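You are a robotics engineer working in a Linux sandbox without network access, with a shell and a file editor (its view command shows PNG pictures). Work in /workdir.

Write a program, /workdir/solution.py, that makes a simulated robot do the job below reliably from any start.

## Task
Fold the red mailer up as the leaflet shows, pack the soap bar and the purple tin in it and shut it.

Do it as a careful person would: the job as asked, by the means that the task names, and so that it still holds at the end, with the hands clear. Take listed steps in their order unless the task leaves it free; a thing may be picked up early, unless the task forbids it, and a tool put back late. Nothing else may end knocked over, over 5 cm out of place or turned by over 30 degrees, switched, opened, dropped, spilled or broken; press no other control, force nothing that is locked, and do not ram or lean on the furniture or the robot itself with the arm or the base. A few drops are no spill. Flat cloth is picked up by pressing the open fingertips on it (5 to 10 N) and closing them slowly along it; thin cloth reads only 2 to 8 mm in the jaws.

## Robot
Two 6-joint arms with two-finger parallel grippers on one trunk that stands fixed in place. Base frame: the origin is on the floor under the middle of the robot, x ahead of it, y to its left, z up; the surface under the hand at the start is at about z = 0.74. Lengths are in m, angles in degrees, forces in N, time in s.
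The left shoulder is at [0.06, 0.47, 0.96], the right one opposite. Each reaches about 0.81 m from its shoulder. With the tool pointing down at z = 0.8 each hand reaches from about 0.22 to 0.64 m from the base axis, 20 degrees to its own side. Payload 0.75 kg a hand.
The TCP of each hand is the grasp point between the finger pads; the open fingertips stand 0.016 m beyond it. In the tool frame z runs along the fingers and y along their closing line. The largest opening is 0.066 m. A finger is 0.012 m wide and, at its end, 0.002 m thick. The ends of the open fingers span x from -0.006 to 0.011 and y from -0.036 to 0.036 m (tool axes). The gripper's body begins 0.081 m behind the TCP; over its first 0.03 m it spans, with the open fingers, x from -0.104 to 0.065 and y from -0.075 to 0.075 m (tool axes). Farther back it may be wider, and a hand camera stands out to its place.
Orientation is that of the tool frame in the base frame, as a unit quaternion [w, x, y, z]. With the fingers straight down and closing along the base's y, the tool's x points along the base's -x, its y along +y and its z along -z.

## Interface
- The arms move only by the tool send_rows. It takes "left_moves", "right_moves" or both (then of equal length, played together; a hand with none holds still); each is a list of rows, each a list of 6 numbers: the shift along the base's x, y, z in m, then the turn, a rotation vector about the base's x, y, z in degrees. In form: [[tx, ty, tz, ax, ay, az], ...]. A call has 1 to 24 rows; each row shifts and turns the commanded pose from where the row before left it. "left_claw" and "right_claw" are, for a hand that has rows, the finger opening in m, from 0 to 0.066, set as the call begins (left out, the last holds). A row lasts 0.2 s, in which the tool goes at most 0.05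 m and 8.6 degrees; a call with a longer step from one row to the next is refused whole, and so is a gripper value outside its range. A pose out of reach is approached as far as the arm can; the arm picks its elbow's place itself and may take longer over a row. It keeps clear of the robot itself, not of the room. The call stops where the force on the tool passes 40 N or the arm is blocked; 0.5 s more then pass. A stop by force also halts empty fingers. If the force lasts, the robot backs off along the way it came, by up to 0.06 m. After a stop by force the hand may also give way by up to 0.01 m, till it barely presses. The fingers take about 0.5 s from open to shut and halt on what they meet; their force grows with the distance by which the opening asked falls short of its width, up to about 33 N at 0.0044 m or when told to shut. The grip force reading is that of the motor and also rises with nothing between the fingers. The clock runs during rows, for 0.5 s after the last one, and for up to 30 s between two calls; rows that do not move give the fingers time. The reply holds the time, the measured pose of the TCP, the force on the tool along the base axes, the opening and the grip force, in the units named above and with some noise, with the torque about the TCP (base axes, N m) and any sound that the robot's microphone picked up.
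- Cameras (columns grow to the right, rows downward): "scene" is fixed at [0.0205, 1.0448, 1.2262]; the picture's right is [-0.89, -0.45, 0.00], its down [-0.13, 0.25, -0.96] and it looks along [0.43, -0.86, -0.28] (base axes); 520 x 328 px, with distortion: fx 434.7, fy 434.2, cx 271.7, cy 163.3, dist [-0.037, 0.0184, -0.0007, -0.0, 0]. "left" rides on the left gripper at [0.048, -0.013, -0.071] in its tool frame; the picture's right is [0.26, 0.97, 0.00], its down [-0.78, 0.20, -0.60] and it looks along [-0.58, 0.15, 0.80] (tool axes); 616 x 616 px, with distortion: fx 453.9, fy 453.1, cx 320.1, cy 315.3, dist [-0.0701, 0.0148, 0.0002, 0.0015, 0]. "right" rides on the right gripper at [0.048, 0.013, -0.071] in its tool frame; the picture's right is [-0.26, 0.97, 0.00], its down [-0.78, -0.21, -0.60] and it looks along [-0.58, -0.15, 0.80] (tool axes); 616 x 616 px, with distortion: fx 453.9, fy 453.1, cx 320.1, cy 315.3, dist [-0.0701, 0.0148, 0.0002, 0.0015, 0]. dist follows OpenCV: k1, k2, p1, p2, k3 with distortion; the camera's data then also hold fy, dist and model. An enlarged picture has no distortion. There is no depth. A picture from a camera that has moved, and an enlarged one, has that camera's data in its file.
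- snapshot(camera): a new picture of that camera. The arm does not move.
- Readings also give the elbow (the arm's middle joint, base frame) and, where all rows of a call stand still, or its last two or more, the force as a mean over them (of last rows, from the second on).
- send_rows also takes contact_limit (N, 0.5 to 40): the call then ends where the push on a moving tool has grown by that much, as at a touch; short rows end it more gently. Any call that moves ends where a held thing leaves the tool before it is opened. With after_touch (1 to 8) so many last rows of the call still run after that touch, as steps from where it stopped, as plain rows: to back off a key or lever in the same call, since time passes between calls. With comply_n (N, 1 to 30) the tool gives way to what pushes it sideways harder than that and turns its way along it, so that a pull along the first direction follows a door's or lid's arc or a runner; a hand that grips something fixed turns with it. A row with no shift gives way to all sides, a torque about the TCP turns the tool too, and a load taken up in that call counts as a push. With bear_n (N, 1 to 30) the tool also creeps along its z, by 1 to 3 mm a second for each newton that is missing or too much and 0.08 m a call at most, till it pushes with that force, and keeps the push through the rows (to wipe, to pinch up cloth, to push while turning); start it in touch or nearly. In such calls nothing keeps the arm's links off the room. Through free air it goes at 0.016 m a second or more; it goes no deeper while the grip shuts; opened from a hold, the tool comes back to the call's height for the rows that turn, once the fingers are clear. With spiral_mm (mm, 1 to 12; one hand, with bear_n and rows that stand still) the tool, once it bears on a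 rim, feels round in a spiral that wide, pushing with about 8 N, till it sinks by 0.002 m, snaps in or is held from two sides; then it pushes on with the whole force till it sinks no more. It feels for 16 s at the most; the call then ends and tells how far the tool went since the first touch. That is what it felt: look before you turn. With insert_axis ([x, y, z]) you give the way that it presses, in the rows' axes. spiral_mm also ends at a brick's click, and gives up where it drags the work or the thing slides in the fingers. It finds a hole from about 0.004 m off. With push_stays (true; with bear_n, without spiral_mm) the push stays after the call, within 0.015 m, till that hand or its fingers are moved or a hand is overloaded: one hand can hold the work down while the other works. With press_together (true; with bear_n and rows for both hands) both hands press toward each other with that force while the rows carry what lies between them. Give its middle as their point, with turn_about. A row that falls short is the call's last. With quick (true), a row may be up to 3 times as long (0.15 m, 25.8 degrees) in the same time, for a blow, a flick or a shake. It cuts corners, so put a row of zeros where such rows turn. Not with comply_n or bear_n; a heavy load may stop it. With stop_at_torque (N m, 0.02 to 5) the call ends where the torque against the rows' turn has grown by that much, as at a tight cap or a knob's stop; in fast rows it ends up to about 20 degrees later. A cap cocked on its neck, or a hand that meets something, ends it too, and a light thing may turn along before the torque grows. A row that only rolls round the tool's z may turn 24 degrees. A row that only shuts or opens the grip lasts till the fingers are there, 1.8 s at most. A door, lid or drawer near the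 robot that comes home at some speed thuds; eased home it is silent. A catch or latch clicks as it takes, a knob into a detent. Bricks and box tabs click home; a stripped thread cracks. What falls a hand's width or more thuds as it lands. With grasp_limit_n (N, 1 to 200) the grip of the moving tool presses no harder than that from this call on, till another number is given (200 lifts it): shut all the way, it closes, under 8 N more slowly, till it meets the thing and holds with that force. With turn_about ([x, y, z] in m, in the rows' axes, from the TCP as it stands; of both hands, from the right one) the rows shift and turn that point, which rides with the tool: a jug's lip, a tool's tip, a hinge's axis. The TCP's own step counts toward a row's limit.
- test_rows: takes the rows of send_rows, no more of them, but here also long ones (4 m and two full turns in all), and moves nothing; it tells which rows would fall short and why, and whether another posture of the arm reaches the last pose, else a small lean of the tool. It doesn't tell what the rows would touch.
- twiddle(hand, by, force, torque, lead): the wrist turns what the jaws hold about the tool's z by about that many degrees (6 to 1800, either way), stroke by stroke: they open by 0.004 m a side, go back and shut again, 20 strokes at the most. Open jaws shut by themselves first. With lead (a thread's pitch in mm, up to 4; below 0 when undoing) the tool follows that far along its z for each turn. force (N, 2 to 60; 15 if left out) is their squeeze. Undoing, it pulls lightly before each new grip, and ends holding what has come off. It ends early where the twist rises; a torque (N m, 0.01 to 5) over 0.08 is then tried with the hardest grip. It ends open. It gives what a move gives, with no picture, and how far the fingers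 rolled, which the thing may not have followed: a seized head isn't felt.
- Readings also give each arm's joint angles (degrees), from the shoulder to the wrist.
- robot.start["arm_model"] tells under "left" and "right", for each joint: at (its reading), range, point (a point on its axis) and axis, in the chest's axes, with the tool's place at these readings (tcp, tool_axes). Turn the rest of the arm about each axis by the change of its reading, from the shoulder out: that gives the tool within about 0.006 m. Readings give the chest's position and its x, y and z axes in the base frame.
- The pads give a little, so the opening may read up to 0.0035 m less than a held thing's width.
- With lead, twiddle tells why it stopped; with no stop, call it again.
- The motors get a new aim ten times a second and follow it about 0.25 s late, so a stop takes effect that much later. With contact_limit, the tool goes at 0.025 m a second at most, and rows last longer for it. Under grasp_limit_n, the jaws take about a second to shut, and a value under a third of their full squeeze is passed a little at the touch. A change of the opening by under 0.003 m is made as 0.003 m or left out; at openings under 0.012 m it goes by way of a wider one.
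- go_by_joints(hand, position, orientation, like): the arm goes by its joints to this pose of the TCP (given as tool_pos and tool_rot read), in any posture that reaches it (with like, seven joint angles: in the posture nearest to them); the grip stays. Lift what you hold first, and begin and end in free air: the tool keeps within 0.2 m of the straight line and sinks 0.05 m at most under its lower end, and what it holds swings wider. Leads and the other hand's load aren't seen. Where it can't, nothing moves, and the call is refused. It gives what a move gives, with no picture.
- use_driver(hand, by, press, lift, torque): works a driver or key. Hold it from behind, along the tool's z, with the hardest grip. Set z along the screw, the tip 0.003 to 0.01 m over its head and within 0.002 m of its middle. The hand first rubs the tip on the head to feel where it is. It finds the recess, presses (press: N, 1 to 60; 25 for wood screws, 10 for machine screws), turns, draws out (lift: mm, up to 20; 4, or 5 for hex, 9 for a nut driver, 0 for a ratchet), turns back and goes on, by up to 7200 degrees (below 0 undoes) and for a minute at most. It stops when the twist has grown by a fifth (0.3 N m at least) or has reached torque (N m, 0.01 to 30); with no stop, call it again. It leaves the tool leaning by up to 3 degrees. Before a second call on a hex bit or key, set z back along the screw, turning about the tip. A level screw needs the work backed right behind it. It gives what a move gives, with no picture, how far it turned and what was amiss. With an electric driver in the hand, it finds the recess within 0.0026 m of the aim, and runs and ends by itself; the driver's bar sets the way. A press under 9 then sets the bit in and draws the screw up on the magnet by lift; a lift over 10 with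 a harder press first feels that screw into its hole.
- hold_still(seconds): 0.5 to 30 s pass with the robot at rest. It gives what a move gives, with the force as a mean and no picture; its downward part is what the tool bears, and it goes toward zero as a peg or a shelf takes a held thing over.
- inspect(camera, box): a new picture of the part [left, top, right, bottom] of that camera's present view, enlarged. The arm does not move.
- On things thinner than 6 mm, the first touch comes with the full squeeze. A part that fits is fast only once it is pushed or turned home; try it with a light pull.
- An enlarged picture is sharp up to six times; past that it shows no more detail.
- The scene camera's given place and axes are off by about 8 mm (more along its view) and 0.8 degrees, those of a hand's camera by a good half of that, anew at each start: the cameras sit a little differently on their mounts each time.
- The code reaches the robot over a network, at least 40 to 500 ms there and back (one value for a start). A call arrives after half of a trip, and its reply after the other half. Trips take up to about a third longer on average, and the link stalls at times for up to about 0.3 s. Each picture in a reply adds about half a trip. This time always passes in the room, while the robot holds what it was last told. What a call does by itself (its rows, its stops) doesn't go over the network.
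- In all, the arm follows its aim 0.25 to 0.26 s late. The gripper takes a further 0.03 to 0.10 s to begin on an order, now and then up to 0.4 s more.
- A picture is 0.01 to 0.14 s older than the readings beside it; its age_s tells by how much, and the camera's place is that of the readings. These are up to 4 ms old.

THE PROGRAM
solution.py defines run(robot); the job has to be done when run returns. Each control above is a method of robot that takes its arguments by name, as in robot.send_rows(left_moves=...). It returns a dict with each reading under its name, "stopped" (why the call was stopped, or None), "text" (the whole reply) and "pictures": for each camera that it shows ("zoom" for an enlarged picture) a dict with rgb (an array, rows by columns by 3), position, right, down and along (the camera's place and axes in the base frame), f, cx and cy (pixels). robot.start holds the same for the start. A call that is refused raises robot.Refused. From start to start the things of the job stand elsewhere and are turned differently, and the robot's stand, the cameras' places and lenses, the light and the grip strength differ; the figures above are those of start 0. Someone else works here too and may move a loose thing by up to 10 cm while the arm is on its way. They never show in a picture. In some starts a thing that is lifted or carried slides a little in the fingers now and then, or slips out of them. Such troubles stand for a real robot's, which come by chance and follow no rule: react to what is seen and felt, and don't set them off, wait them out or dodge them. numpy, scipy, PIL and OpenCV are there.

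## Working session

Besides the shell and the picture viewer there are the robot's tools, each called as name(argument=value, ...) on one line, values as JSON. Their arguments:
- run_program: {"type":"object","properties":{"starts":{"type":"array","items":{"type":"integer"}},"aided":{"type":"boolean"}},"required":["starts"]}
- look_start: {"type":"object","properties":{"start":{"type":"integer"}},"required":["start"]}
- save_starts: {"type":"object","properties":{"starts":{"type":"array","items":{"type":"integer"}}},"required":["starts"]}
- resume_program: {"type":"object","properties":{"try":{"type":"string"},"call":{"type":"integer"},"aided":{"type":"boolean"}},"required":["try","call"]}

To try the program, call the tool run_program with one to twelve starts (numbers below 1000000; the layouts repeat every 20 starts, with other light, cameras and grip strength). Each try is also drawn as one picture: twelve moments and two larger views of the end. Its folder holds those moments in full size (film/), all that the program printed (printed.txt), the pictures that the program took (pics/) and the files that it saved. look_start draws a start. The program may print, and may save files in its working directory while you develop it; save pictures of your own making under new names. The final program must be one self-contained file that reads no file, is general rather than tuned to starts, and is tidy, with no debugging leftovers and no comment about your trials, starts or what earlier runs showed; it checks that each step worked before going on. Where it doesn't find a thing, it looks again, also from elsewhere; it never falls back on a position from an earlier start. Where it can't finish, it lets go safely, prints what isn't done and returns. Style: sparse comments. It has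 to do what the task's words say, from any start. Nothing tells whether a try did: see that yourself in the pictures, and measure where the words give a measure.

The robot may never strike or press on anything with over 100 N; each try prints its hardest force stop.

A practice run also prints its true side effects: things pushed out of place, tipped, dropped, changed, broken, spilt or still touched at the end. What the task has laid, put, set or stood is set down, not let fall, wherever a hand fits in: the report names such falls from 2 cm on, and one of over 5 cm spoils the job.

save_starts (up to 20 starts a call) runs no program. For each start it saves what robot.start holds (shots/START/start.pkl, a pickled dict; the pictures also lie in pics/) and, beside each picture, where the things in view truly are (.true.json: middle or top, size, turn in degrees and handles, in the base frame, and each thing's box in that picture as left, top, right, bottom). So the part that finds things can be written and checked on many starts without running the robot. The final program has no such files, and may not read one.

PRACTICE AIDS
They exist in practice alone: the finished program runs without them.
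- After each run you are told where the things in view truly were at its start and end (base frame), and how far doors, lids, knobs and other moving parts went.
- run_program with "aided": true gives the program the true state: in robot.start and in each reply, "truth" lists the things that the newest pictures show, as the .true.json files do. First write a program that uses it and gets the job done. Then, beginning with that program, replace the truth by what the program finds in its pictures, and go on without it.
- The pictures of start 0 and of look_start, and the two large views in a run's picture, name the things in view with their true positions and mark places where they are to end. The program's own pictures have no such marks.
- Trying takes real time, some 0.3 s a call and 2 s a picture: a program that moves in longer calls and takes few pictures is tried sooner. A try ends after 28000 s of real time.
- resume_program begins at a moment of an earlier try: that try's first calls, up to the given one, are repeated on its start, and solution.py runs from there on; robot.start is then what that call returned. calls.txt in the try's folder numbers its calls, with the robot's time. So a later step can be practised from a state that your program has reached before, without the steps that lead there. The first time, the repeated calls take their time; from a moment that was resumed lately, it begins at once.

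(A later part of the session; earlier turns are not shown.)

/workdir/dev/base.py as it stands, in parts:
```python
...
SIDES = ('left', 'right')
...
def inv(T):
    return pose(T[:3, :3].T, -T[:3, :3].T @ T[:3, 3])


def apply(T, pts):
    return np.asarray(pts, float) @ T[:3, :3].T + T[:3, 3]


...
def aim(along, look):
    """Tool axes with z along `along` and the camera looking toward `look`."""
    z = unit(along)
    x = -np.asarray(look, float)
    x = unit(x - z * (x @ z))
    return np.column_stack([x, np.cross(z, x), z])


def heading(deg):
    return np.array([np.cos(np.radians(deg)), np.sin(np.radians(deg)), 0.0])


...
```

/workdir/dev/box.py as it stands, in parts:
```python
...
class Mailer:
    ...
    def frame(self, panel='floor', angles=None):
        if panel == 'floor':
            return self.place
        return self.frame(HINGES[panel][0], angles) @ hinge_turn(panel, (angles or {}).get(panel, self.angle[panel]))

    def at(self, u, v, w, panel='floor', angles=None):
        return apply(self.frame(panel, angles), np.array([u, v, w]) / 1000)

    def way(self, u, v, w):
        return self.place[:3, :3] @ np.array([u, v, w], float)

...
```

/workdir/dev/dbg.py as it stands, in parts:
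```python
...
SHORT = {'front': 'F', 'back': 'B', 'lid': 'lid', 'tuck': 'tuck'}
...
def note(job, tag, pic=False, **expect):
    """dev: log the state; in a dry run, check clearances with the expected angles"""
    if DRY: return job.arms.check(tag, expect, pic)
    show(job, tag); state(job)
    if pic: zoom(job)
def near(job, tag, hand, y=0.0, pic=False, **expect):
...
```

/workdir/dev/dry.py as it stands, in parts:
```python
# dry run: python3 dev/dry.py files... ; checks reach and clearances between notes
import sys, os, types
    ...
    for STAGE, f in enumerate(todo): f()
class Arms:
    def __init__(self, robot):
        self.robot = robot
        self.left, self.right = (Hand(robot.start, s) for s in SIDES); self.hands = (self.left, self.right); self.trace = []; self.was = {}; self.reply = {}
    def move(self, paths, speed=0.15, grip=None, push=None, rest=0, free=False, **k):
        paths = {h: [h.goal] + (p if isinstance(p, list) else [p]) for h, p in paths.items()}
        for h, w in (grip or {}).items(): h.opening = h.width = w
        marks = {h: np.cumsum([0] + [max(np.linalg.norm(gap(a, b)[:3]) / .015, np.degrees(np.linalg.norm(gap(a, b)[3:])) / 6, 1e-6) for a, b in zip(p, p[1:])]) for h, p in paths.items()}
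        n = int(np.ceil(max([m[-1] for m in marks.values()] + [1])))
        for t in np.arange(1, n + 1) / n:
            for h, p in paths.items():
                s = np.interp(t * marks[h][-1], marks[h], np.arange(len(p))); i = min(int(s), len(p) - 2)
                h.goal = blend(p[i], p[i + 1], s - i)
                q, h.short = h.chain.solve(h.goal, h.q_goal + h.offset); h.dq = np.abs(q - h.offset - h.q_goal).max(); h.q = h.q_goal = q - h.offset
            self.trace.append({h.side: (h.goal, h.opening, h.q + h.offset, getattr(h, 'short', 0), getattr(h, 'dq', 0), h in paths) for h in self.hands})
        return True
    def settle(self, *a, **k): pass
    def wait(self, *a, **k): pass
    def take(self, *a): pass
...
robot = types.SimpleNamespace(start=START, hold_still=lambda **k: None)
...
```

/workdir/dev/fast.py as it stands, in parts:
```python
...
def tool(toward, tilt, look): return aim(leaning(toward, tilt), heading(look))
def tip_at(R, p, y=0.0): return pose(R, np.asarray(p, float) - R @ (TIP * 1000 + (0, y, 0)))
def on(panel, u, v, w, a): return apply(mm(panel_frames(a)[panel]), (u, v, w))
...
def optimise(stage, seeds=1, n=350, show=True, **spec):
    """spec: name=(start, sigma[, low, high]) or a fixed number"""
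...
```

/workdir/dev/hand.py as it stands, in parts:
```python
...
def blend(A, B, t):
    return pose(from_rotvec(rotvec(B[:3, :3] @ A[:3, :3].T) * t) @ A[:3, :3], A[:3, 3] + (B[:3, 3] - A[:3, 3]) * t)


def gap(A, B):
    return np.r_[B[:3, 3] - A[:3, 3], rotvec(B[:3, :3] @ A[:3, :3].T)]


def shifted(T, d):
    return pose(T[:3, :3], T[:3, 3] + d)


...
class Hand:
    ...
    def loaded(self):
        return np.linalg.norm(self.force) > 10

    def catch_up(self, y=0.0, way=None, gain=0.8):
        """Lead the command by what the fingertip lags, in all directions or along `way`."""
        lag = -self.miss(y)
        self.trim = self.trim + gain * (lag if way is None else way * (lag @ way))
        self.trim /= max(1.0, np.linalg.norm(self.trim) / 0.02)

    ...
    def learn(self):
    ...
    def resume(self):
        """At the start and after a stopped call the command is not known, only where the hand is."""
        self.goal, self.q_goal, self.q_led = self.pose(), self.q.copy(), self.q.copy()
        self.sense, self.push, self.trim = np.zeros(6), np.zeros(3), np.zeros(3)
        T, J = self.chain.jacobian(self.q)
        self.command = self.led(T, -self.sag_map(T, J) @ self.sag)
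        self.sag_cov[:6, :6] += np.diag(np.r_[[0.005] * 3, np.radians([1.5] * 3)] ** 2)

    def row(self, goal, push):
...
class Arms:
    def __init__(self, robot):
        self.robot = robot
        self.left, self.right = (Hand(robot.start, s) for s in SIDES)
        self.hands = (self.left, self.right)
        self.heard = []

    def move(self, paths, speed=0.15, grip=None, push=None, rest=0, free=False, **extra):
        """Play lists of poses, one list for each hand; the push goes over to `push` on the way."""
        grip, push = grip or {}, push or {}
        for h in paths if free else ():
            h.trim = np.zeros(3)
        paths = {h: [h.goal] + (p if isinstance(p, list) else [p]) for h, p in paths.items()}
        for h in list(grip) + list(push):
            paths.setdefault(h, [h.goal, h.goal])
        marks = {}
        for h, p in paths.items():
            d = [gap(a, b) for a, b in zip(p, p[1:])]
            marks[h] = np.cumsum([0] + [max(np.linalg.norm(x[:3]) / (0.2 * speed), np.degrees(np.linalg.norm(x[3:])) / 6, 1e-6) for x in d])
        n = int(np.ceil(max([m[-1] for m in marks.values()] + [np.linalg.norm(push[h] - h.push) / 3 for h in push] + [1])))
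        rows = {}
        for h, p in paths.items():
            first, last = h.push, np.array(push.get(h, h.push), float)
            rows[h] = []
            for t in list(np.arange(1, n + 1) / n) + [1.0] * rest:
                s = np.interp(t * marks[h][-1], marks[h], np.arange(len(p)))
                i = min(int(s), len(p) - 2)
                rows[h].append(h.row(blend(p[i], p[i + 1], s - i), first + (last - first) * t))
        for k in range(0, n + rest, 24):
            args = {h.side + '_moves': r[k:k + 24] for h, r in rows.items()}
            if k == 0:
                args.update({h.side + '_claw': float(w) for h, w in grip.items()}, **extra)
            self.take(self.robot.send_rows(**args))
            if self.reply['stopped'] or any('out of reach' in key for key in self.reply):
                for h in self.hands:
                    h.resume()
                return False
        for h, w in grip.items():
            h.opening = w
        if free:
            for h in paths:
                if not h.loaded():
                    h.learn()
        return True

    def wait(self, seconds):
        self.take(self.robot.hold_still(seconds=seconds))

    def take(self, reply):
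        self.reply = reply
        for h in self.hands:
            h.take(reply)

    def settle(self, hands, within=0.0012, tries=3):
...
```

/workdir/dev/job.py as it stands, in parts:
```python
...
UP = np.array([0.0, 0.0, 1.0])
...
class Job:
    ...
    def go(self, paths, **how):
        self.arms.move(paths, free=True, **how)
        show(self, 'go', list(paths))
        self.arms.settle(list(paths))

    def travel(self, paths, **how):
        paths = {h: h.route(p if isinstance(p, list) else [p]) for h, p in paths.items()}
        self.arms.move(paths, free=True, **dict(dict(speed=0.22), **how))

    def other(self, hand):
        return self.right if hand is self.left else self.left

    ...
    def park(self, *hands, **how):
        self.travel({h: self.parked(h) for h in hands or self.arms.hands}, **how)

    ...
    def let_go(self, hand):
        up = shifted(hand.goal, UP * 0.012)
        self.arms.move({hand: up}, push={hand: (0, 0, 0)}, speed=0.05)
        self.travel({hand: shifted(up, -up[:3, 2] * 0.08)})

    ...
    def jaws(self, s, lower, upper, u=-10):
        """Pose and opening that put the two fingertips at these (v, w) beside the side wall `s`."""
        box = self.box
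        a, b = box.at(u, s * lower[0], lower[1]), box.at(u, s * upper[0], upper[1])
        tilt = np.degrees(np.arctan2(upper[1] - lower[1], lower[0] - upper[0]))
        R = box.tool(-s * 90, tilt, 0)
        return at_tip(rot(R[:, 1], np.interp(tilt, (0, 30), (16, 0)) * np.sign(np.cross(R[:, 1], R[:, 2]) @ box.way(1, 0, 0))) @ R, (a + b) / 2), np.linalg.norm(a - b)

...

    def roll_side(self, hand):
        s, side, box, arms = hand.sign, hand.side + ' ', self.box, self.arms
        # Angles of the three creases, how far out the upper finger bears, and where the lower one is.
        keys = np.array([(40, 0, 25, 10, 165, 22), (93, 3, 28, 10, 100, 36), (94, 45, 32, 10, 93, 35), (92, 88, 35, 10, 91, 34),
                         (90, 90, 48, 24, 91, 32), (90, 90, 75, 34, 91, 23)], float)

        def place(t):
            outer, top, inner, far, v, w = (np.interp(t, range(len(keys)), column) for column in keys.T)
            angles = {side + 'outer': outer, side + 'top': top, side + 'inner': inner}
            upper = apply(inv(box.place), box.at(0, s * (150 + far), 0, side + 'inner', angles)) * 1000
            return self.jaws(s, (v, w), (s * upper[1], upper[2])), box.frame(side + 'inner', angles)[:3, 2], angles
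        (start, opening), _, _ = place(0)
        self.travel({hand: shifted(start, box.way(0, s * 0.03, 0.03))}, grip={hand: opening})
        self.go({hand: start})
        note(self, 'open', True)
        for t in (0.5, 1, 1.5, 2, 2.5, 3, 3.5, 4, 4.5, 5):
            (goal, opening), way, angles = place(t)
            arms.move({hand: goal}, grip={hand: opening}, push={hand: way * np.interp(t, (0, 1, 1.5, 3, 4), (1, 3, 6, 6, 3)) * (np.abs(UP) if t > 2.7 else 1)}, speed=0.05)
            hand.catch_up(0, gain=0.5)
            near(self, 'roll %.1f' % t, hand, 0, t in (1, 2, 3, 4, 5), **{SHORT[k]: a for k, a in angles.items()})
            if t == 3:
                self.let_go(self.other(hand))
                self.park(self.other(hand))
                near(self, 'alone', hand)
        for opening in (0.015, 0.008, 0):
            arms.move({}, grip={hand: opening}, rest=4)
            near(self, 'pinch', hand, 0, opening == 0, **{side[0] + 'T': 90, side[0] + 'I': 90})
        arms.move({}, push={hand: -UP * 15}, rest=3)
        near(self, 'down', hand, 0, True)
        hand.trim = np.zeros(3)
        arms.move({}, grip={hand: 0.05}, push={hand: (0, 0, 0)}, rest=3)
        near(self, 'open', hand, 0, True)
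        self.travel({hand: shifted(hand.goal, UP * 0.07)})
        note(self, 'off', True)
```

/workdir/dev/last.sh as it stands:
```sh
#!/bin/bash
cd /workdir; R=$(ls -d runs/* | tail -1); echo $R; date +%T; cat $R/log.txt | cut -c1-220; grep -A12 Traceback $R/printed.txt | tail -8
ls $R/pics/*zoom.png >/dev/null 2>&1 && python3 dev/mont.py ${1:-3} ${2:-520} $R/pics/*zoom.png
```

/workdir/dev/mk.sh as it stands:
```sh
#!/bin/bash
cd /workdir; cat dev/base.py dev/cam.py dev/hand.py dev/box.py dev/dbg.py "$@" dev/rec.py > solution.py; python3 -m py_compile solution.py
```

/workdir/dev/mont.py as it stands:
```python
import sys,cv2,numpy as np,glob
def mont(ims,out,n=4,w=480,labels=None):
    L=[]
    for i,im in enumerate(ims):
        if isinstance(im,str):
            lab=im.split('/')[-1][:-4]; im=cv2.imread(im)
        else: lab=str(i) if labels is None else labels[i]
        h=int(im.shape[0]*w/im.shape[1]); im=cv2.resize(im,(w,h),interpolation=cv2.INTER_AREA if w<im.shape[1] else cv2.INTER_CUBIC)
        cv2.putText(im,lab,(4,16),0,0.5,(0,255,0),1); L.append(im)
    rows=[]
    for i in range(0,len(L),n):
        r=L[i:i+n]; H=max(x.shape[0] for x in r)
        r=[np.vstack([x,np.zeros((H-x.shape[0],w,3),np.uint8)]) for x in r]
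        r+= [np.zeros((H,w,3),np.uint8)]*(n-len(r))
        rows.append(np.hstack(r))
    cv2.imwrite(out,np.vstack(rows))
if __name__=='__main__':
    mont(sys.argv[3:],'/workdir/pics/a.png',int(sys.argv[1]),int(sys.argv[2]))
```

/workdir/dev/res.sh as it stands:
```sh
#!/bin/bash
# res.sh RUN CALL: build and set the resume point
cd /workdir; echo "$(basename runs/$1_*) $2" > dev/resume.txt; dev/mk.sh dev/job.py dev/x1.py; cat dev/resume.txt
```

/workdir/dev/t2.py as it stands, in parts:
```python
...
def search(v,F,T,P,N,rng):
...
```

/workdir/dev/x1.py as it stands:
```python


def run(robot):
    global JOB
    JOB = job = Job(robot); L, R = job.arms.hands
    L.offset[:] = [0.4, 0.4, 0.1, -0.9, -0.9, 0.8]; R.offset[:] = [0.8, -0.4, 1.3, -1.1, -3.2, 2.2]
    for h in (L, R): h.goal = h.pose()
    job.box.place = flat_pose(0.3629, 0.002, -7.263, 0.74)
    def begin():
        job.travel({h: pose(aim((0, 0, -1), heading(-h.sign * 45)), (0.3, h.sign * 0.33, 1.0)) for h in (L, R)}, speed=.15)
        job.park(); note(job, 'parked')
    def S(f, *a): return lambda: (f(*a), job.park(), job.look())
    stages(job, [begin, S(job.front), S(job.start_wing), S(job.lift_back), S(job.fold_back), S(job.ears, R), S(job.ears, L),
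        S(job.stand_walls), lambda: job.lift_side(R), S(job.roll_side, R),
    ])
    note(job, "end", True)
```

```bash
cd /workdir
python3 - <<'E'
s=open('dev/hand.py').read()
a=s.index("    def move(self, paths"); b=s.index("    def wait(")
s=s[:a]+'''    def move(self, paths, speed=0.15, grip=None, push=None, rest=0, free=False, **extra):
        """Play lists of poses, one list for each hand; the push goes over to `push` on the way."""
        grip, push = grip or {}, push or {}
        for h in paths if free else ():
            h.trim = np.zeros(3)
        paths = {h: [h.goal] + (p if isinstance(p, list) else [p]) for h, p in paths.items()}
        for h in list(grip) + list(push):
            paths.setdefault(h, [h.goal, h.goal])
        marks = {}
        for h, p in paths.items():
            d = [gap(a, b) for a, b in zip(p, p[1:])]
            marks[h] = np.cumsum([0] + [max(np.linalg.norm(x[:3]) / (0.2 * speed), np.degrees(np.linalg.norm(x[3:])) / 6, 1e-6) for x in d])
        n = int(np.ceil(max([m[-1] for m in marks.values()] + [np.linalg.norm(push[h] - h.push) / 3 for h in push] + [1])))
        plan = {}
        for h, p in paths.items():
            first, last = h.push, np.array(push.get(h, h.push), float)
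            plan[h] = []
            for t in list(np.arange(1, n + 1) / n) + [1.0] * rest:
                s = np.interp(t * marks[h][-1], marks[h], np.arange(len(p)))
                i = min(int(s), len(p) - 2)
                plan[h].append((blend(p[i], p[i + 1], s - i), first + (last - first) * t))
        for h, w in grip.items():
            h.opening = w
        self.play(plan, dict({h.side + '_claw': float(w) for h, w in grip.items()}, **extra))
        if free:
            for h in paths:
                if not h.loaded():
                    h.learn()

    def play(self, plan, extra):
        """Send (pose, push) steps. Springy card in the jaws can end a call early; then go on from there."""
        for _ in range(40):
            rows = {h.side + '_moves': [h.row(*step) for step in steps[:24]] for h, steps in plan.items()}
            self.take(self.robot.send_rows(**rows, **extra))
            why = self.reply['stopped'] or next((key for key in self.reply if 'out of reach' in key), None)
            done, extra = 24, {}
            if why:
                kept = {h: (h.goal, h.push, h.trim) for h in self.hands}
                for h in self.hands:
                    h.resume()
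                if 'left the tool' not in why:
                    raise Stopped(why)
                done = int(re.search(r'row (\\d+)', why).group(1)) - 1
                length = max(len(steps) for steps in plan.values())
                for h, (goal, push, h.trim) in kept.items():
                    plan.setdefault(h, [(goal, push)] * length)
                    extra[h.side + '_claw'] = float(h.opening)
            plan = {h: steps[done:] for h, steps in plan.items() if steps[done:]}
            if not plan:
                return
        raise Stopped('the move is stopped again and again')

'''+s[b:]
s=s.replace('''class Arms:''','''class Stopped(Trouble):
    pass


class Arms:''')
s=s.replace('''        self.reply = reply
        for h in self.hands:
            h.take(reply)''','''        self.reply = reply
        self.clicks += 'click' in reply['text']
        for h in self.hands:
            h.take(reply)''').replace("self.heard = []","self.clicks = 0")
open('dev/hand.py','w').write(s)
s=open('dev/base.py').read()
if 'import re' not in s: open('dev/base.py','w').write('import re\n\n'+s)
s=open('dev/job.py').read()
a=s.index("    def roll_side(")
s=s[:a]+'''    def roll_side(self, hand):
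        s, side, box, arms = hand.sign, hand.side + ' ', self.box, self.arms
        # Angles of the three creases, how far out the upper finger bears, and where the lower one is.
        keys = np.array([(40, 0, 25, 7, 165, 22), (93, 3, 28, 7, 100, 36), (94, 45, 32, 7, 93, 35), (92, 95, 32, 7, 91, 34),
                         (90, 92, 52, 22, 91, 30), (90, 92, 75, 34, 91, 22)], float)

        def place(t):
            outer, top, inner, far, v, w = (np.interp(t, range(len(keys)), column) for column in keys.T)
            angles = {side + 'outer': outer, side + 'top': top, side + 'inner': inner}
            upper = apply(inv(box.place), box.at(0, s * (150 + far), 0, side + 'inner', angles)) * 1000
            return self.jaws(s, (v, w), (s * upper[1], upper[2])), box.frame(side + 'inner', angles)[:3, 2], angles
        (start, opening), _, _ = place(0)
        self.travel({hand: shifted(start, box.way(0, s * 0.03, 0.03))}, grip={hand: opening})
        self.go({hand: start})
        note(self, 'open', True)
        for t in (0.5, 1, 1.5, 2, 2.5, 3, 3, 3, 3.5, 4, 4.5, 5):
            (goal, opening), way, angles = place(t)
            if t == 3.5:
                self.let_go(self.other(hand))
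                self.park(self.other(hand))
                near(self, 'alone', hand)
            arms.move({hand: goal}, grip={hand: opening}, push={hand: way * np.interp(t, (0, 1, 1.5, 3, 4), (1, 3, 6, 9, 5)) * (np.abs(UP) if t > 2.7 else 1)}, speed=0.05)
            hand.catch_up(0, gain=0.7)
            near(self, 'roll %.1f' % t, hand, 0, t in (1, 2, 4, 5), **{SHORT[k]: a for k, a in angles.items()})
        for opening in (0.014, 0.010, 0.007):
            arms.move({}, grip={hand: opening}, rest=4, grasp_limit_n=8)
            near(self, 'pinch', hand, 0, opening == 0.007, **{side[0] + 'T': 90, side[0] + 'I': 90})
        for k in range(3):
            if not arms.clicks:
                arms.move({hand: shifted(hand.goal, -UP * 0.003)}, push={hand: -UP * (10 + 4 * k)}, rest=2)
                near(self, 'down', hand, 0, True)
        hand.trim = np.zeros(3)
        arms.move({}, grip={hand: 0.03}, push={hand: (0, 0, 0)}, rest=3, grasp_limit_n=200)
        near(self, 'open', hand, 0, True)
        if arms.clicks:
            self.travel({hand: shifted(hand.goal, UP * 0.07)})
        note(self, 'off', True)
'''
open('dev/job.py','w').write(s)
s=open('dev/x1.py').read()
s=s.replace("S(job.roll_side, R)","lambda: job.roll_side(R)")
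open('dev/x1.py','w').write(s)
s=open('dev/dry.py').read()
s=s.replace("self.reply = {}","self.reply = {}; self.clicks = 1")
open('dev/dry.py','w').write(s)
E
python3 dev/dry.py dev/job.py dev/x1.py 9 | cut -c1-200; dev/res.sh 032 379
```

```text
open             l box 13 rail-lW@0.1; r box 8 f+1-rI@1.0 | q [34, 27, 130, 104, 33, -56]
roll 0.5         l box 13 rail-lW@0.3; r box -1 f+1-rI@1.0; r table 21 rail-@1.0 | q [32, 34, 129, 121, 53, -74]
roll 1.0         l box 13 rail-lW@0.3; r box -2 f+1-rI@0.3; r table 23 rail-@0.3 | q [37, 34, 125, 123, 49, -70]
roll 1.5         l box 13 rail-lW@1.0; r box -0 f+1-rI@1.0 | q [38, 33, 124, 120, 44, -66]
roll 2.0         l box 13 rail-lW@1.0; r box -0 f+1-rI@1.0 | q [40, 32, 122, 116, 39, -61]
roll 2.5         l box 13 rail-lW@1.0; r box -0 f+1-rI@1.0 | q [41, 31, 120, 110, 33, -53]
roll 3.0         l box 13 rail-lW@1.0; r box -0 f+1-rI@1.0 | q [42, 30, 119, 104, 29, -47]
roll 3.0         l box 13 rail-lW@1.0; r box -0 f+1-rI@1.0 | q [42, 30, 119, 104, 29, -47]
roll 3.0         l box 13 rail-lW@1.0; r box -0 f+1-rI@1.0 | q [42, 30, 119, 104, 29, -47]
alone            l box 15 rail-lW@0.0; r box -0 f+1-rI@0.0 | q [32, 0, 116, 10, 59, -63]
roll 3.5         r box -0 f+1-rI@0.7; r dq -16 -@1.0 | q [45, 29, 113, 65, 22, -6]
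roll 4.0         r box -0 f+1-rI@0.3; r dq -17 -@0.7 | q [51, 30, 106, 19, 24, 42]
roll 4.5         r box -1 f+1-rI@0.5 | q [55, 32, 102, -2, 30, 65]
roll 5.0         r box -2 f+1-rI@0.5 | q [58, 35, 96, -16, 40, 78]
pinch            r box -1 f-1-rO@1.0 | q
pinch            r box -3 f-1-rO@1.0 | q
pinch            r box -5 f-1-rO@1.0 | q
open             r box 4 block-rW@1.0 | q
off              r box 7 block-tuck@0.2 | q [58, 27, 94, -13, 49, 74]
032_start1 379
```

resume_program(try="runs/032_start1", call=379, aided=true)

```text
start 1: the program ran to its end; ended at 513 s after 64 calls; force stops 0; side effects: gift box right side is still touched; gift box right inner is still touched; picture: runs/033_start1/film.png
truly, at the start (base frame, m): red mailer middle [0.363, 0.002, 0.741], turned -97.0 degrees; soap bar middle [0.655, 0.265, 0.749], turned -63.0 degrees; red mailer inside top [0.367, 0.001, 0.743], turned -97.0 degrees; purple tin middle [0.62, -0.215, 0.749], turned 115.0 degrees; red mailer right outer wall middle [0.348, -0.113, 0.741], turned to -0.0 degrees (shut 90.0, open 0.0); red mailer right wall top middle [0.345, -0.144, 0.741], turned to 0.0 degrees (shut 90.0, open 0.0); red mailer right front ear middle [0.27, -0.096, 0.741], turned to -0.0 degrees (shut 90.0, open 0.0); red mailer right inner wall middle [0.341, -0.174, 0.741], turned to 0.0 degrees (shut 90.0, open 0.0); red mailer right back ear middle [0.429, -0.116, 0.741], turned to 0.0 degrees (shut 90.0, open 0.0); red mailer front wall middle [0.282, 0.012, 0.741], turned to 0.0 degrees (shut 90.0, open 0.0); red mailer back wall middle [0.444, -0.008, 0.741], turned to -0.0 degrees (shut 90.0, open 0.0); red mailer right lid wing middle [0.512, -0.115, 0.741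], turned to 0.0 degrees (shut 90.0, open 0.0); red mailer lid middle [0.523, -0.018, 0.741], turned to -0.0 degrees (shut 90.0, open 0.0); red mailer left outer wall middle [0.378, 0.117, 0.741], turned to -0.0 degrees (shut 90.0, open 0.0); red mailer left front ear middle [0.297, 0.12, 0.741], turned to -0.0 degrees (shut 90.0, open 0.0); red mailer left back ear middle [0.456, 0.1, 0.741], turned to 0.0 degrees (shut 90.0, open 0.0)
truly, at the end (base frame, m): red mailer middle [0.374, -0.009, 0.748], turned -91.0 degrees; soap bar middle [0.655, 0.265, 0.749], turned -63.0 degrees; purple tin middle [0.62, -0.215, 0.749], turned 115.0 degrees; red mailer right front ear middle [0.34, -0.093, 0.782], turned to 89.3 degrees (shut 90.0, open 0.0); red mailer right outer wall middle [0.375, -0.097, 0.775], turned to 89.4 degrees (shut 90.0, open 0.0); red mailer right inner wall middle [0.376, -0.083, 0.782], turned to 111.1 degrees (shut 90.0, open 0.0); red mailer right wall top middle [0.379, -0.095, 0.805], turned to 47.2 degrees (shut 90.0, open 0.0); red mailer right back ear middle [0.411, -0.095, 0.774], turned to 89.3 degrees (shut 90.0, open 0.0); red mailer front wall middle [0.318, -0.008, 0.782], turned to 78.5 degrees (shut 90.0, open 0.0); red mailer back wall middle [0.436, -0.01, 0.768], turned to 78.6 degrees (shut 90.0, open 0.0); red mailer right lid wing middle [0.45, -0.105, 0.847], turned to 29.3 degrees (shut 90.0, open 0.0); red mailer lid middle [0.46, -0.011, 0.844], turned to 0.7 degrees (shut 90.0, open 0.0); red mailer left front ear middle [0.343, 0.075, 0.783], turned to 93.1 degrees (shut 90.0, open 0.0); red mailer left back ear middle [0.415, 0.077, 0.774], turned to 87.0 degrees (shut 90.0, open 0.0); red mailer left outer wall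 middle [0.376, 0.107, 0.748], turned to 0.0 degrees (shut 90.0, open 0.0); red mailer left inner wall middle [0.377, 0.168, 0.749], turned to -0.0 degrees (shut 90.0, open 0.0)
truly, parts that move: red mailer right outer wall turns from 90 (shut) to 0 (open) degrees: -0 at the start, -0 to 96.9 on the way, 89.4 at the end; red mailer right wall top turns from 90 (shut) to 0 (open) degrees: 0 at the start, 0 to 59.3 on the way, 47.2 at the end; red mailer right front ear turns from 90 (shut) to 0 (open) degrees: -0 at the start, -0 to 129.8 on the way, 89.3 at the end; red mailer right inner wall turns from 90 (shut) to 0 (open) degrees: 0 at the start, 0 to 112 on the way, 111.1 at the end; red mailer right back ear turns from 90 (shut) to 0 (open) degrees: 0 at the start, 0 to 122.9 on the way, 89.3 at the end; red mailer front wall turns from 90 (shut) to 0 (open) degrees: 0 at the start, 0 to 92.2 on the way, 78.5 at the end; red mailer back wall turns from 90 (shut) to 0 (open) degrees: -0 at the start, -0 to 92.6 on the way, 78.6 at the end; red mailer right lid wing turns from 90 (shut) to 0 (open) degrees: 0 at the start, 0 to 29.4 on the way, 29.3 at the end
```

```bash
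cd /workdir; dev/last.sh 4 400 | sed 's/ ?.*//; s/ l[FB]e=[0-9]*//g; s/ rW=29//' | cut -c1-190 | grep -v ': go'
```

```text
runs/033_start1
22:51:04
384: open | l (-9 27 2) e(-1 3 -0) F(-5 7 26) w0.0 | r (-9 -152 36) e(1 1 2) F(-1 -0 -3) w35.8  
385:       box (0.373 -0.007 0.741) -2.6 moved (2 -1) 0.4 tilt 0 F=80 B=79 rFe=91 rBe=85 rO=51 rI=20
388: roll 0.5 r (-9.8 -122.1 46.3) goal (-10 -123 47) F (-3 -2 3) w41 box (2 -1) 0.4  F=80 B=79 rFe=91 rBe=85 rO=71 rI=20  
390: roll 1.0 r (-10.6 -93.3 50.4) goal (-10 -91 53) F (-1 -6 3) w37 box (2 -1) 0.4  F=80 B=78 rFe=108 rBe=105 rO=93 rT=6 rI=23  
393: roll 1.5 r (-9.4 -86.9 52.0) goal (-10 -87 51) F (-1 -6 -1) w38 box (2 -1) 0.4  F=80 rFe=127 rBe=120 rO=95 rT=12 rI=33  
395: roll 2.0 r (-9.4 -83.4 51.4) goal (-10 -83 49) F (-1 -4 1) w35 box (2 -1) 0.4  F=79 rFe=130 rBe=123 rO=96 rT=20 rI=38  
398: roll 2.5 r (-9.2 -80.7 50.9) goal (-10 -82 46) F (-2 -3 4) w32 box (2 -1) 0.4  F=76 rFe=128 rBe=123 rO=97 rT=30 rI=39  
400: roll 3.0 r (-9.3 -79.0 47.9) goal (-10 -82 43) F (-1 -4 4) w27 box (2 -2) 0.4  F=76 rFe=117 rBe=112 rO=95 rT=51 rI=43  
402: roll 3.0 r (-9.0 -78.9 48.0) goal (-10 -82 43) F (-2 -3 4) w27 box (2 -2) 0.4  F=76 rFe=117 rBe=113 rO=95 rT=51 rI=41  
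404: roll 3.0 r (-9.0 -79.0 48.1) goal (-10 -82 43) F (-1 -0 6) w27 box (2 -2) 0.4  F=76 rFe=116 rBe=112 rO=95 rT=51 rI=41  
409: alone r (-8.9 -80.3 48.1) goal (-10 -82 43) F (-1 -1 4) w27 box (2 -1) 0.7  F=76 rFe=104 rBe=104 rO=94 rT=54 rI=40  
412: roll 3.5 r (-8.2 -79.5 44.7) goal (-10 -80 39) F (-1 -2 22) w27 box (2 -1) 0.6  F=75 B=74 rFe=104 rBe=103 rO=94 rT=52 rI=73  
414: roll 4.0 r (-9.0 -78.2 32.1) goal (-10 -79 35) F (-2 -3 19) w27 box (2 -1) 0.6  F=75 B=74 rFe=97 rBe=97 rO=92 rT=45 rI=98  
417: roll 4.5 r (-8.8 -77.8 30.3) goal (-10 -80 29) F (-3 -4 19) w26 box (2 -1) 0.6  F=75 B=74 rFe=95 rBe=95 rO=92 rT=43 rI=103  
419: roll 5.0 r (-8.8 -78.3 29.1) goal (-10 -82 23) F (-3 -7 24) w24 box (2 -1) 0.6  F=75 B=75 rFe=92 rBe=92 rO=90 rT=42 rI=108  
422: pinch r (-9.0 -79.0 27.8) goal (-10 -82 23) F (-1 -3 23) w25 box (2 -1) 0.6  F=76 B=75 rFe=89 rBe=89 rO=89 rT=44 rI=108  
424: pinch r (-9.0 -79.0 25.9) goal (-10 -82 23) F (-0 -2 21) w24 box (2 -1) 0.6  F=76 B=76 rFe=89 rBe=89 rO=89 rT=45 rI=109  
426: pinch r (-9.2 -79.5 24.0) goal (-10 -82 23) F (1 0 19) w24 box (2 -1) 0.6  F=76 B=76 rFe=89 rBe=89 rO=89 rT=46 rI=110  
429: down r (-10.9 -80.0 15.6) goal (-10 -82 20) F (4 6 20) w24 box (2 -2) 0.5  F=77 B=77 rFe=89 rBe=89 rO=89 rT=48 rI=111  
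432: down r (-14.8 -84.3 2.4) goal (-10 -82 17) F (1 3 24) w26 box (0 -7) 1.0  F=78 B=78 rFe=89 rBe=89 rO=89 rT=49 rI=112  
435: down r (-14.8 -84.2 2.4) goal (-10 -82 14) F (-2 -2 37) w26 box (0 -7) 1.0  F=78 B=78 rFe=89 rBe=89 rO=90 rT=50 rI=112  
438: open r (-11.4 -79.0 11.5) goal (-10 -82 14) F (-0 -1 -2) w29 box (2 -3) 2.0 tilt 7 F=78 B=78 rFe=89 rBe=89 rO=89 rT=47 rI=111  
439: off | r (-11 -79 11) e(-1 3 -2) F(-0 -1 -2) w28.6  
440:       box (0.374 -0.009 0.748) -1.0 moved (2 -3) 2.0 tilt 7 F=78 B=78 rFe=89 rBe=89 rO=89 rT=47 rI=111
441: ==== checkpoint after stage 9
441: end | r (-11 -79 11) e(-1 3 -2) F(-0 -1 -2) w28.6  
442:       box (0.374 -0.009 0.748) -1.0 moved (2 -3) 2.0 tilt 7 F=78 B=79 rFe=89 rBe=89 rO=89 rT=47 rI=111
```

```bash
cd /workdir
cat dev/fast.py; cat dev/o5.py
```

```text
import os; os.environ['OMP_NUM_THREADS'] = os.environ['OPENBLAS_NUM_THREADS'] = '1'
# fast clearance scoring + optimiser, everything in the box frame (mm) with the box at CANON
exec(open('/workdir/dev/geom.py').read())
from functools import lru_cache
CANON = flat_pose(0.37, 0, 0, 0.74)
def solid(V, step=6.0):
    h = ConvexHull(V); eq = np.unique(np.round(h.equations, 3), axis=0); P = [V[h.vertices]]; seen = set()
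    for i, s in enumerate(h.simplices):
        for k, nb in enumerate(h.neighbors[i]):
            e = tuple(sorted(np.delete(s, k)))
            if e in seen or h.equations[i, :3] @ h.equations[nb, :3] > .995: continue
            seen.add(e); a, b = V[list(e)]; n = int(np.linalg.norm(b - a) / step) + 1
            P.append(a + (b - a) * (np.arange(1, n) / n)[:, None])
    return np.vstack(P), eq
class Cloud:
    def __init__(s, parts):
        s.names = list(parts); s.P = np.vstack([p for p, e in parts.values()]); s.E = np.vstack([e for p, e in parts.values()])
        s.pi = np.cumsum([0] + [len(p) for p, e in parts.values()])[:-1]; s.ei = np.cumsum([0] + [len(e) for p, e in parts.values()])[:-1]
@lru_cache(200)
def hand_cloud(w):
    G = {k: v * 1000 for k, v in gripper(w / 1000).items()}; parts = {}
    for k, V in G.items():
        if k[0] != 'f': parts[k] = solid(V, 9); continue
        sg = 1 if '+' in k else -1; h = w / 2
        cut = lambda z: boxpts((-4 - (16.5 - z) * .323, 9 + (16.5 - z) * .301), (sg * (h + (16.5 - z) * .086), sg * (h + 2.5 + (16.5 - z) * .441)), (z,))
        parts['t' + k[1]] = solid(np.vstack([cut(16.5), cut(4)]), 4); parts['m' + k[1]] = solid(np.vstack([cut(4), cut(-15)]), 5)
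        parts['f' + k[1]] = solid(np.vstack([cut(-15), V[V[:, 2] < -20]]), 7)
    return Cloud(parts)
NEED = dict(t=0, m=2, f=5)
FLAT = {k: solid(V * 1000, 7) for k, V in box_parts(np.eye(4), {}).items() if k[1:] not in ('t1', 't2')}
def moved(sol, T):
    P, E = sol; n = E[:, :3] @ T[:3, :3].T
    return P @ T[:3, :3].T + T[:3, 3], np.c_[n, E[:, 3] - n @ T[:3, 3]]
def mm(T): return pose(T[:3, :3], T[:3, 3] * 1000)
@lru_cache(400)
def _box(items):
    F = panel_frames(dict(items)); return Cloud({k: moved(s, mm(F[k])) for k, s in FLAT.items()})
def box_cloud(a): return _box(tuple(sorted((k, round(v)) for k, v in a.items())))
def table(A, TA, B, TB=np.eye(4)):
    """part-by-part separation, A placed at TA and B at TB"""
    D = inv(TB) @ TA; Di = inv(D)
    d1 = np.minimum.reduceat(np.maximum.reduceat(apply(D, A.P).astype('f4') @ B.E[:, :3].T.astype('f4') + B.E[:, 3].astype('f4'), B.ei, 1), A.pi, 0)
    d2 = np.minimum.reduceat(np.maximum.reduceat(apply(Di, B.P).astype('f4') @ A.E[:, :3].T.astype('f4') + A.E[:, 3].astype('f4'), A.ei, 1), B.pi, 0)
    return np.minimum(d1, d2.T)
_pts = CH['left'].frames(np.zeros(6))[1]
_c = CH['left']; _T, _p, _a = _c.frames(_c.at); _W = _T[:3, 3] - .205 * _T[:3, 2]
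_perp = lambda v: v - _a[1] * (v @ _a[1]); L1, L2 = np.linalg.norm(_perp(_p[2] - _p[1])) * 1000, np.linalg.norm(_perp(_W - _p[2])) * 1000
Q2MAX = _c.range[1, 1]; Q2OFF = np.degrees(np.arccos(unit(_perp(_p[2] - _p[1]))[2])) - _c.at[1]
def arm(side, T, place=None):
    """wrist centre, elbow, reach margin, q5, q6 for a pose in the box frame"""
    S = apply(inv(CANON if place is None else place), (0.06, 0.47 if side == 'left' else -0.47, 0.96)) * 1000; W = T[:3, 3] - 205 * T[:3, 2]; d = np.linalg.norm(W - S); e = (W - S) / d
    up = unit(np.array([0, 0, 1.]) - e * e[2]); x = np.clip((d * d + L1 * L1 - L2 * L2) / (2 * d), -L1, L1); E = S + e * x + up * np.sqrt(L1 * L1 - x * x)
    f = unit(W - E); n = unit(np.cross((0, 0, 1), e)); c = np.cross(f, T[:3, 2]); q5 = np.degrees(np.arctan2(np.linalg.norm(c), f @ T[:3, 2])); c = unit(c)
    q4 = np.degrees(np.arctan2(np.cross(n, c) @ f, n @ c)); q6 = np.degrees(np.arctan2(np.cross(c, T[:3, 1]) @ T[:3, 2], c @ T[:3, 1]))
    return W, E, L1 + L2 - d, q4, q5, q6
def tool(toward, tilt, look): return aim(leaning(toward, tilt), heading(look))
def tip_at(R, p, y=0.0): return pose(R, np.asarray(p, float) - R @ (TIP * 1000 + (0, y, 0)))
def on(panel, u, v, w, a): return apply(mm(panel_frames(a)[panel]), (u, v, w))
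PLAT = Cloud({'plat': solid(boxpts((-600, 165 - 370), (-400, 400), (-100, 110)), 60)})
def terms(a, hands, touch={}, extra=None):
    """margins in mm; touch[side] = {panel: parts that may touch it}"""
    out = []; B = box_cloud(a); A = {}
    for side, (T, w) in hands.items():
        H = hand_cloud(int(round(w))); c = side[0]; D = table(H, T, B) - np.array([NEED.get(n[0], 8) if len(n) == 2 else 8 for n in H.names])[:, None]
        for j, pn in enumerate(B.names):
            free = touch.get(side, {}).get(pn, '')
            for i, n in enumerate(H.names):
                if len(n) == 2 and (n[0] in free.split() or n in free.split()): D[i, j] = 99
        i, j = np.unravel_index(D.argmin(), D.shape); out.append((D[i, j], c + ' ' + H.names[i] + '-' + B.names[j]))
        P = apply(T, H.P); z = np.minimum.reduceat(P[:, 2], H.pi) - [{'t': -99, 'm': -99, 'f': 3}[n[0]] if len(n) == 2 else 10 for n in H.names]; out.append((z.min(), c + ' table'))
        Pw = apply(mm(CANON), P); out.append((np.maximum(Pw[:, 0] - 165, Pw[:, 2] - 850).min() - 12, c + ' plat'))
        W, E, reach, q4, q5, q6 = A[side] = arm(side, T)
        S = apply(inv(CANON), (0.06, 0.47 if side == 'left' else -0.47, 0.96)) * 1000; out.append((Q2MAX - 6 - np.degrees(np.arccos(unit(E - S)[2])) + Q2OFF, c + ' q2'))
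        out += [((reach - 25) * .5, c + ' reach'), (q5 - 18, c + ' q5'), (112 - q5, c + ' q5max'), ((165 - abs(q6)) * .5, c + ' q6'), ((120 - abs(q4)) * .5, c + ' q4')]
        balls = W + np.outer((0, .2, .4), E - W); d = np.maximum.reduceat(balls @ B.E[:, :3].T + B.E[:, 3], B.ei, 1); out.append((d.min() - 55, c + ' wrist-box'))
        if extra is not None: out.append((table(H, T, extra).min() - 5, c + ' extra'))
    if len(hands) == 2:
        (T1, w1), (T2, w2) = hands['left'], hands['right']; H1, H2 = hand_cloud(int(round(w1))), hand_cloud(int(round(w2))); D = table(H1, T1, H2, T2)
        i, j = np.unravel_index(D.argmin(), D.shape); out.append((D[i, j] - 15, 'hands %s-%s' % (H1.names[i], H2.names[j])))
        for (s1, H, T), s2 in ((('left', H1, T1), 'right'), (('right', H2, T2), 'left')):
            W, E = A[s2][:2]; balls = W + np.outer((0, .2, .4), E - W); P = np.vstack([apply(T, H.P[::3])])
            out.append((np.linalg.norm(P[:, None] - balls, axis=2).min() - 60, 'wrist-hand'))
        out.append((np.linalg.norm(A['left'][0] - A['right'][0]) - 115, 'wrists'))
    return out
def placed(p):
    p = dict(p); CANON[:] = flat_pose(p.pop('x', 370) / 1000, p.pop('y', 0) / 1000, p.pop('yaw', 0), .74); return p
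def worst(stage, p):
    T = []
    for k, st in enumerate(stage(**placed(p))):
        T += [(v, n, k) for v, n in (terms(*st) if isinstance(st[0], dict) else [st])]
    return sorted(T)
def optimise(stage, seeds=1, n=350, show=True, **spec):
    """spec: name=(start, sigma[, low, high]) or a fixed number"""
    keys = [k for k, v in spec.items() if isinstance(v, tuple)]; fixed = {k: v for k, v in spec.items() if k not in keys}
    x0 = np.array([spec[k][0] for k in keys], float); sg = np.array([spec[k][1] for k in keys], float)
    lo = np.array([spec[k][2] if len(spec[k]) > 2 else -1e9 for k in keys]); hi = np.array([spec[k][3] if len(spec[k]) > 2 else 1e9 for k in keys])
    def f(x):
        v = np.array([t[0] for t in worst(stage, dict(fixed, **dict(zip(keys, x))))]); return v[0] - 2.5 * np.log(np.exp(-(v - v[0]) / 2.5).sum())
    best = []
    for seed in range(seeds):
        rng = np.random.default_rng(seed); x = np.clip(x0 + (rng.normal(size=len(x0)) * sg if seed else 0), lo, hi); fx = f(x); s = .5
        for _ in range(n if keys else 0):
            y = np.clip(x + s * sg * rng.normal(size=len(x)) * (rng.random(len(x)) < max(.35, 2 / len(x))), lo, hi); fy = f(y)
            if fy > fx: x, fx, s = y, fy, min(1, s * 1.3)
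            else: s = max(.08, s * .95)
        p = dict(fixed, **dict(zip(keys, np.round(x).astype(int).tolist()))); best.append((fx, p))
        seen = {}; [seen.setdefault(n, '%.0f %s@%d' % (v, n, k)) for v, n, k in worst(stage, p)]
        if show: print(stage.__name__, '%.1f' % fx, ' '.join('%s=%s' % kv for kv in p.items()), '|', '; '.join(list(seen.values())[:5]), flush=True)
    return max(best, key=lambda b: b[0])[1]
def picture(stage, p, ks, views=((-.7, -.5, .45), (0, -1, .02), (-1, 0, .02), (0, 0, 1)), span=.5):
    S = [s for s in stage(**placed(p)) if isinstance(s[0], dict)]; I = []
    for k in ks: I += scene(CANON, S[k][0], {s: (CANON @ pose(T[:3, :3], T[:3, 3] / 1000), w / 1000) for s, (T, w) in S[k][1].items()}, str(k), size=(380, 290), span=span, views=views)
    save(I, len(views))
def holder(u, v, to, tilt, look):
    R = tool(to, tilt, look); return tip_at(R, (u, v, 3 + 6.5 * abs(R[2, 0]) + 2.5 * abs(R[2, 1]))), 0
def keyed(keys, t):
    return tool(*[np.interp(t, [k[0] for k in keys], [k[i] for k in keys]) for i in (1, 2, 3)])
def fy(R, way, w=66): return np.sign(R[:, 1] @ way) * w / 2
HOLD = {k: 't m' for k in ('floor', 'lO', 'rO')}
src=open('/workdir/dev/o4.py').read(); exec(src[:src.index("if __name__")])
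def side(pu, hu, hv, ha, hb, hk, k, W=70):
    for s, far in ((-1, (0, 0, 0)), (1, (90, 90, 90))):
        A, c, o = state(W, s, far); Rh = vec(ha, s * hb, s * hk); H = tip_at(Rh, (hu, s * hv, 3 + 6.5 * abs(Rh[2, 0]) + 2.5 * abs(Rh[2, 1]))), 0
        tch = {SIDES[s < 0]: {c + n: 't m f' for n in ('O', 'T', 'I', 'Fe', 'Be')}, SIDES[s > 0]: HOLD}
        R = tool(-s * 90, 7, k); A1 = dict(A, **{c + 'I': 60})
        yield A1, sided(s, H, (tip_at(R, on(c + 'I', pu, s * 202.5, 0, A1), fy(R, np.array([0, s, 0.]))), 66)), tch
        A1 = dict(A, **{c + 'O': 92, c + 'I': 45})
        yield A1, sided(s, H, (tip_at(tool(-s * 90, 50, k), (pu, s * 90, 42)), 0)), tch
        for L, U, O, T, I in ROLL[1:4]:
            A = dict(A, **{c + 'O': O, c + 'T': T, c + 'I': I})
            yield A, sided(s, H, jaws(s, pu, L, U, 0, k)), tch
    yield 20 - abs(hu - pu) * .3, 'offset'
PL = dict(x=368, y=-3, yaw=-2); k = int(sys.argv[1])
for hk in (0, -90, 170):
    optimise(side, 1, 250, k=k, pu=(-8, 4, -14, 5), hu=(0, 10), hv=(-25, 10, -70, 0), ha=(8, 8), hb=(12, 8), hk=(hk, 30), **PL)
```

```bash
cd /workdir; cat > dev/o6.py <<'E'
exec(open('/workdir/dev/fast.py').read())
def vec(a, b, look): return aim((np.tan(np.radians(a)), np.tan(np.radians(b)), -1), heading(look))
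def sided(s, H, A): return {SIDES[s < 0]: A, SIDES[s > 0]: H}
def roll(ua, ub, a0, b0, k0, a1, b1, k1, W=80):
    for s, far in ((-1, (0, 0, 0)), (1, (90, 90, 90))):
        c, o = 'lr'[s < 0], 'lr'[s > 0]
        A = dict(F=W, B=W + 2 * (s > 0), lFe=90, lBe=90, rFe=90, rBe=90, rW=29); A.update({o + 'O': far[0], o + 'T': far[1], o + 'I': far[2]})
        TA = tip_at(tool(-s * 90, 62, 0), (ua, s * 72, 62)), 0
        for t, T, I in ((0, 55, 35), (.5, 70, 65), (1, 88, 90)):
            A1 = dict(A, **{c + 'O': 90, c + 'T': T, c + 'I': I})
            R = vec(a0 + (a1 - a0) * t, s * (b0 + (b1 - b0) * t), s * (k0 + (k1 - k0) * t))
            TB = tip_at(R, on(c + 'I', ub, s * 188, -3, A1)), 0
            yield A1, sided(s, TB, TA), {SIDES[s < 0]: {c + n: 't m f' for n in ('O', 'T', 'I', 'Fe', 'Be')}, SIDES[s > 0]: {c + 'I': 't m', c + 'O': 't', c + 'Fe': 't', c + 'Be': 't', 'floor': 't m'}}
PL = dict(x=372, y=-5, yaw=-2)
for k in eval(sys.argv[1]):
    optimise(roll, 1, 300, ua=(10, 10, -25, 25), ub=(-12, 10, -28, 28), a0=(10, 8), b0=(25, 8), k0=(k, 30), a1=(10, 8), b1=(40, 8), k1=(k, 30), **PL)
E
(timeout 500 python3 dev/o6.py "(0,-90)" & timeout 500 python3 dev/o6.py "(170,90)"; wait) 2>&1 | cut -c1-260
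```

```text
roll -3.7 x=372 y=-5 yaw=-2 ua=16 ub=-20 a0=8 b0=15 k0=48 a1=3 b1=42 k1=212 | 2 r f+-rW@0; 2 l rail-F@2; 2 r rail-F@5; 3 hands f+-t+@2; 3 hands t+-f-@5
roll -4.6 x=372 y=-5 yaw=-2 ua=12 ub=-26 a0=14 b0=20 k0=39 a1=13 b1=31 k1=20 | -2 r block-lid@5; -2 l f--rI@2; 3 r q5@5; 4 r f+-rW@0; 4 l f--F@1
roll -4.4 x=372 y=-5 yaw=-2 ua=16 ub=-28 a0=-3 b0=22 k0=88 a1=0 b1=40 k1=94 | -0 hands m+-t+@2; -0 hands t--m-@5; 0 l rail-F@2; 0 r rail-F@5; 2 r f+-rW@0
roll -5.9 x=372 y=-5 yaw=-2 ua=13 ub=-28 a0=-9 b0=27 k0=-162 a1=9 b1=28 k1=-82 | -3 r block-rI@5; -2 l f--rI@2; -0 r q6@4; 1 l q6@0; 3 hands m--m+@2
```

```bash
cd /workdir; sed -i 's/def roll(ua, ub, a0, b0, k0, a1, b1, k1, W=80):/def roll(ua, ub, a0, b0, k0, a1, b1, W=80):\n    k1 = k0/; s/, k1=(k, 30)//' dev/o6.py
(timeout 500 python3 dev/o6.py "(-90,90,135)" & timeout 500 python3 dev/o6.py "(-170,180,-135)"; wait) 2>&1 | cut -c1-260
```

```text
roll -4.4 x=372 y=-5 yaw=-2 ua=14 ub=-22 a0=16 b0=19 k0=-160 a1=7 b1=33 | -1 l rail-F@2; -1 r rail-F@5; 1 l q6@2; 2 hands f+-t+@2; 2 hands t--f-@5
roll -3.6 x=372 y=-5 yaw=-2 ua=15 ub=-19 a0=22 b0=10 k0=-152 a1=2 b1=43 | 2 hands f+-t+@2; 2 hands t--f-@5; 2 l rail-F@2; 2 r rail-F@5; 2 r f+-rW@0
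roll -7.2 x=372 y=-5 yaw=-2 ua=15 ub=-12 a0=5 b0=31 k0=82 a1=5 b1=45 | -4 hands m+-t+@2; -4 hands t+-m-@5; -3 r rail-lid@5; -3 l cam-F@2; 1 r cam-F@4
roll -6.4 x=372 y=-5 yaw=-2 ua=12 ub=1 a0=6 b0=20 k0=181 a1=11 b1=52 | -2 l rail-F@2; -2 r rail-F@5; -1 hands m+-t+@2; -1 hands t+-m-@5; 1 l table@2
roll -3.3 x=372 y=-5 yaw=-2 ua=15 ub=-28 a0=11 b0=20 k0=98 a1=4 b1=36 | 2 l f--F@2; 2 r f+-F@5; 2 r f+-rW@0; 2 hands m+-m+@2; 2 hands m--m-@5
roll -5.7 x=372 y=-5 yaw=-2 ua=15 ub=-28 a0=13 b0=30 k0=-143 a1=-5 b1=43 | -1 r q6@4; -1 r rail-rI@4; -1 l q6@0; 1 l block-F@2; 1 r block-F@5
```

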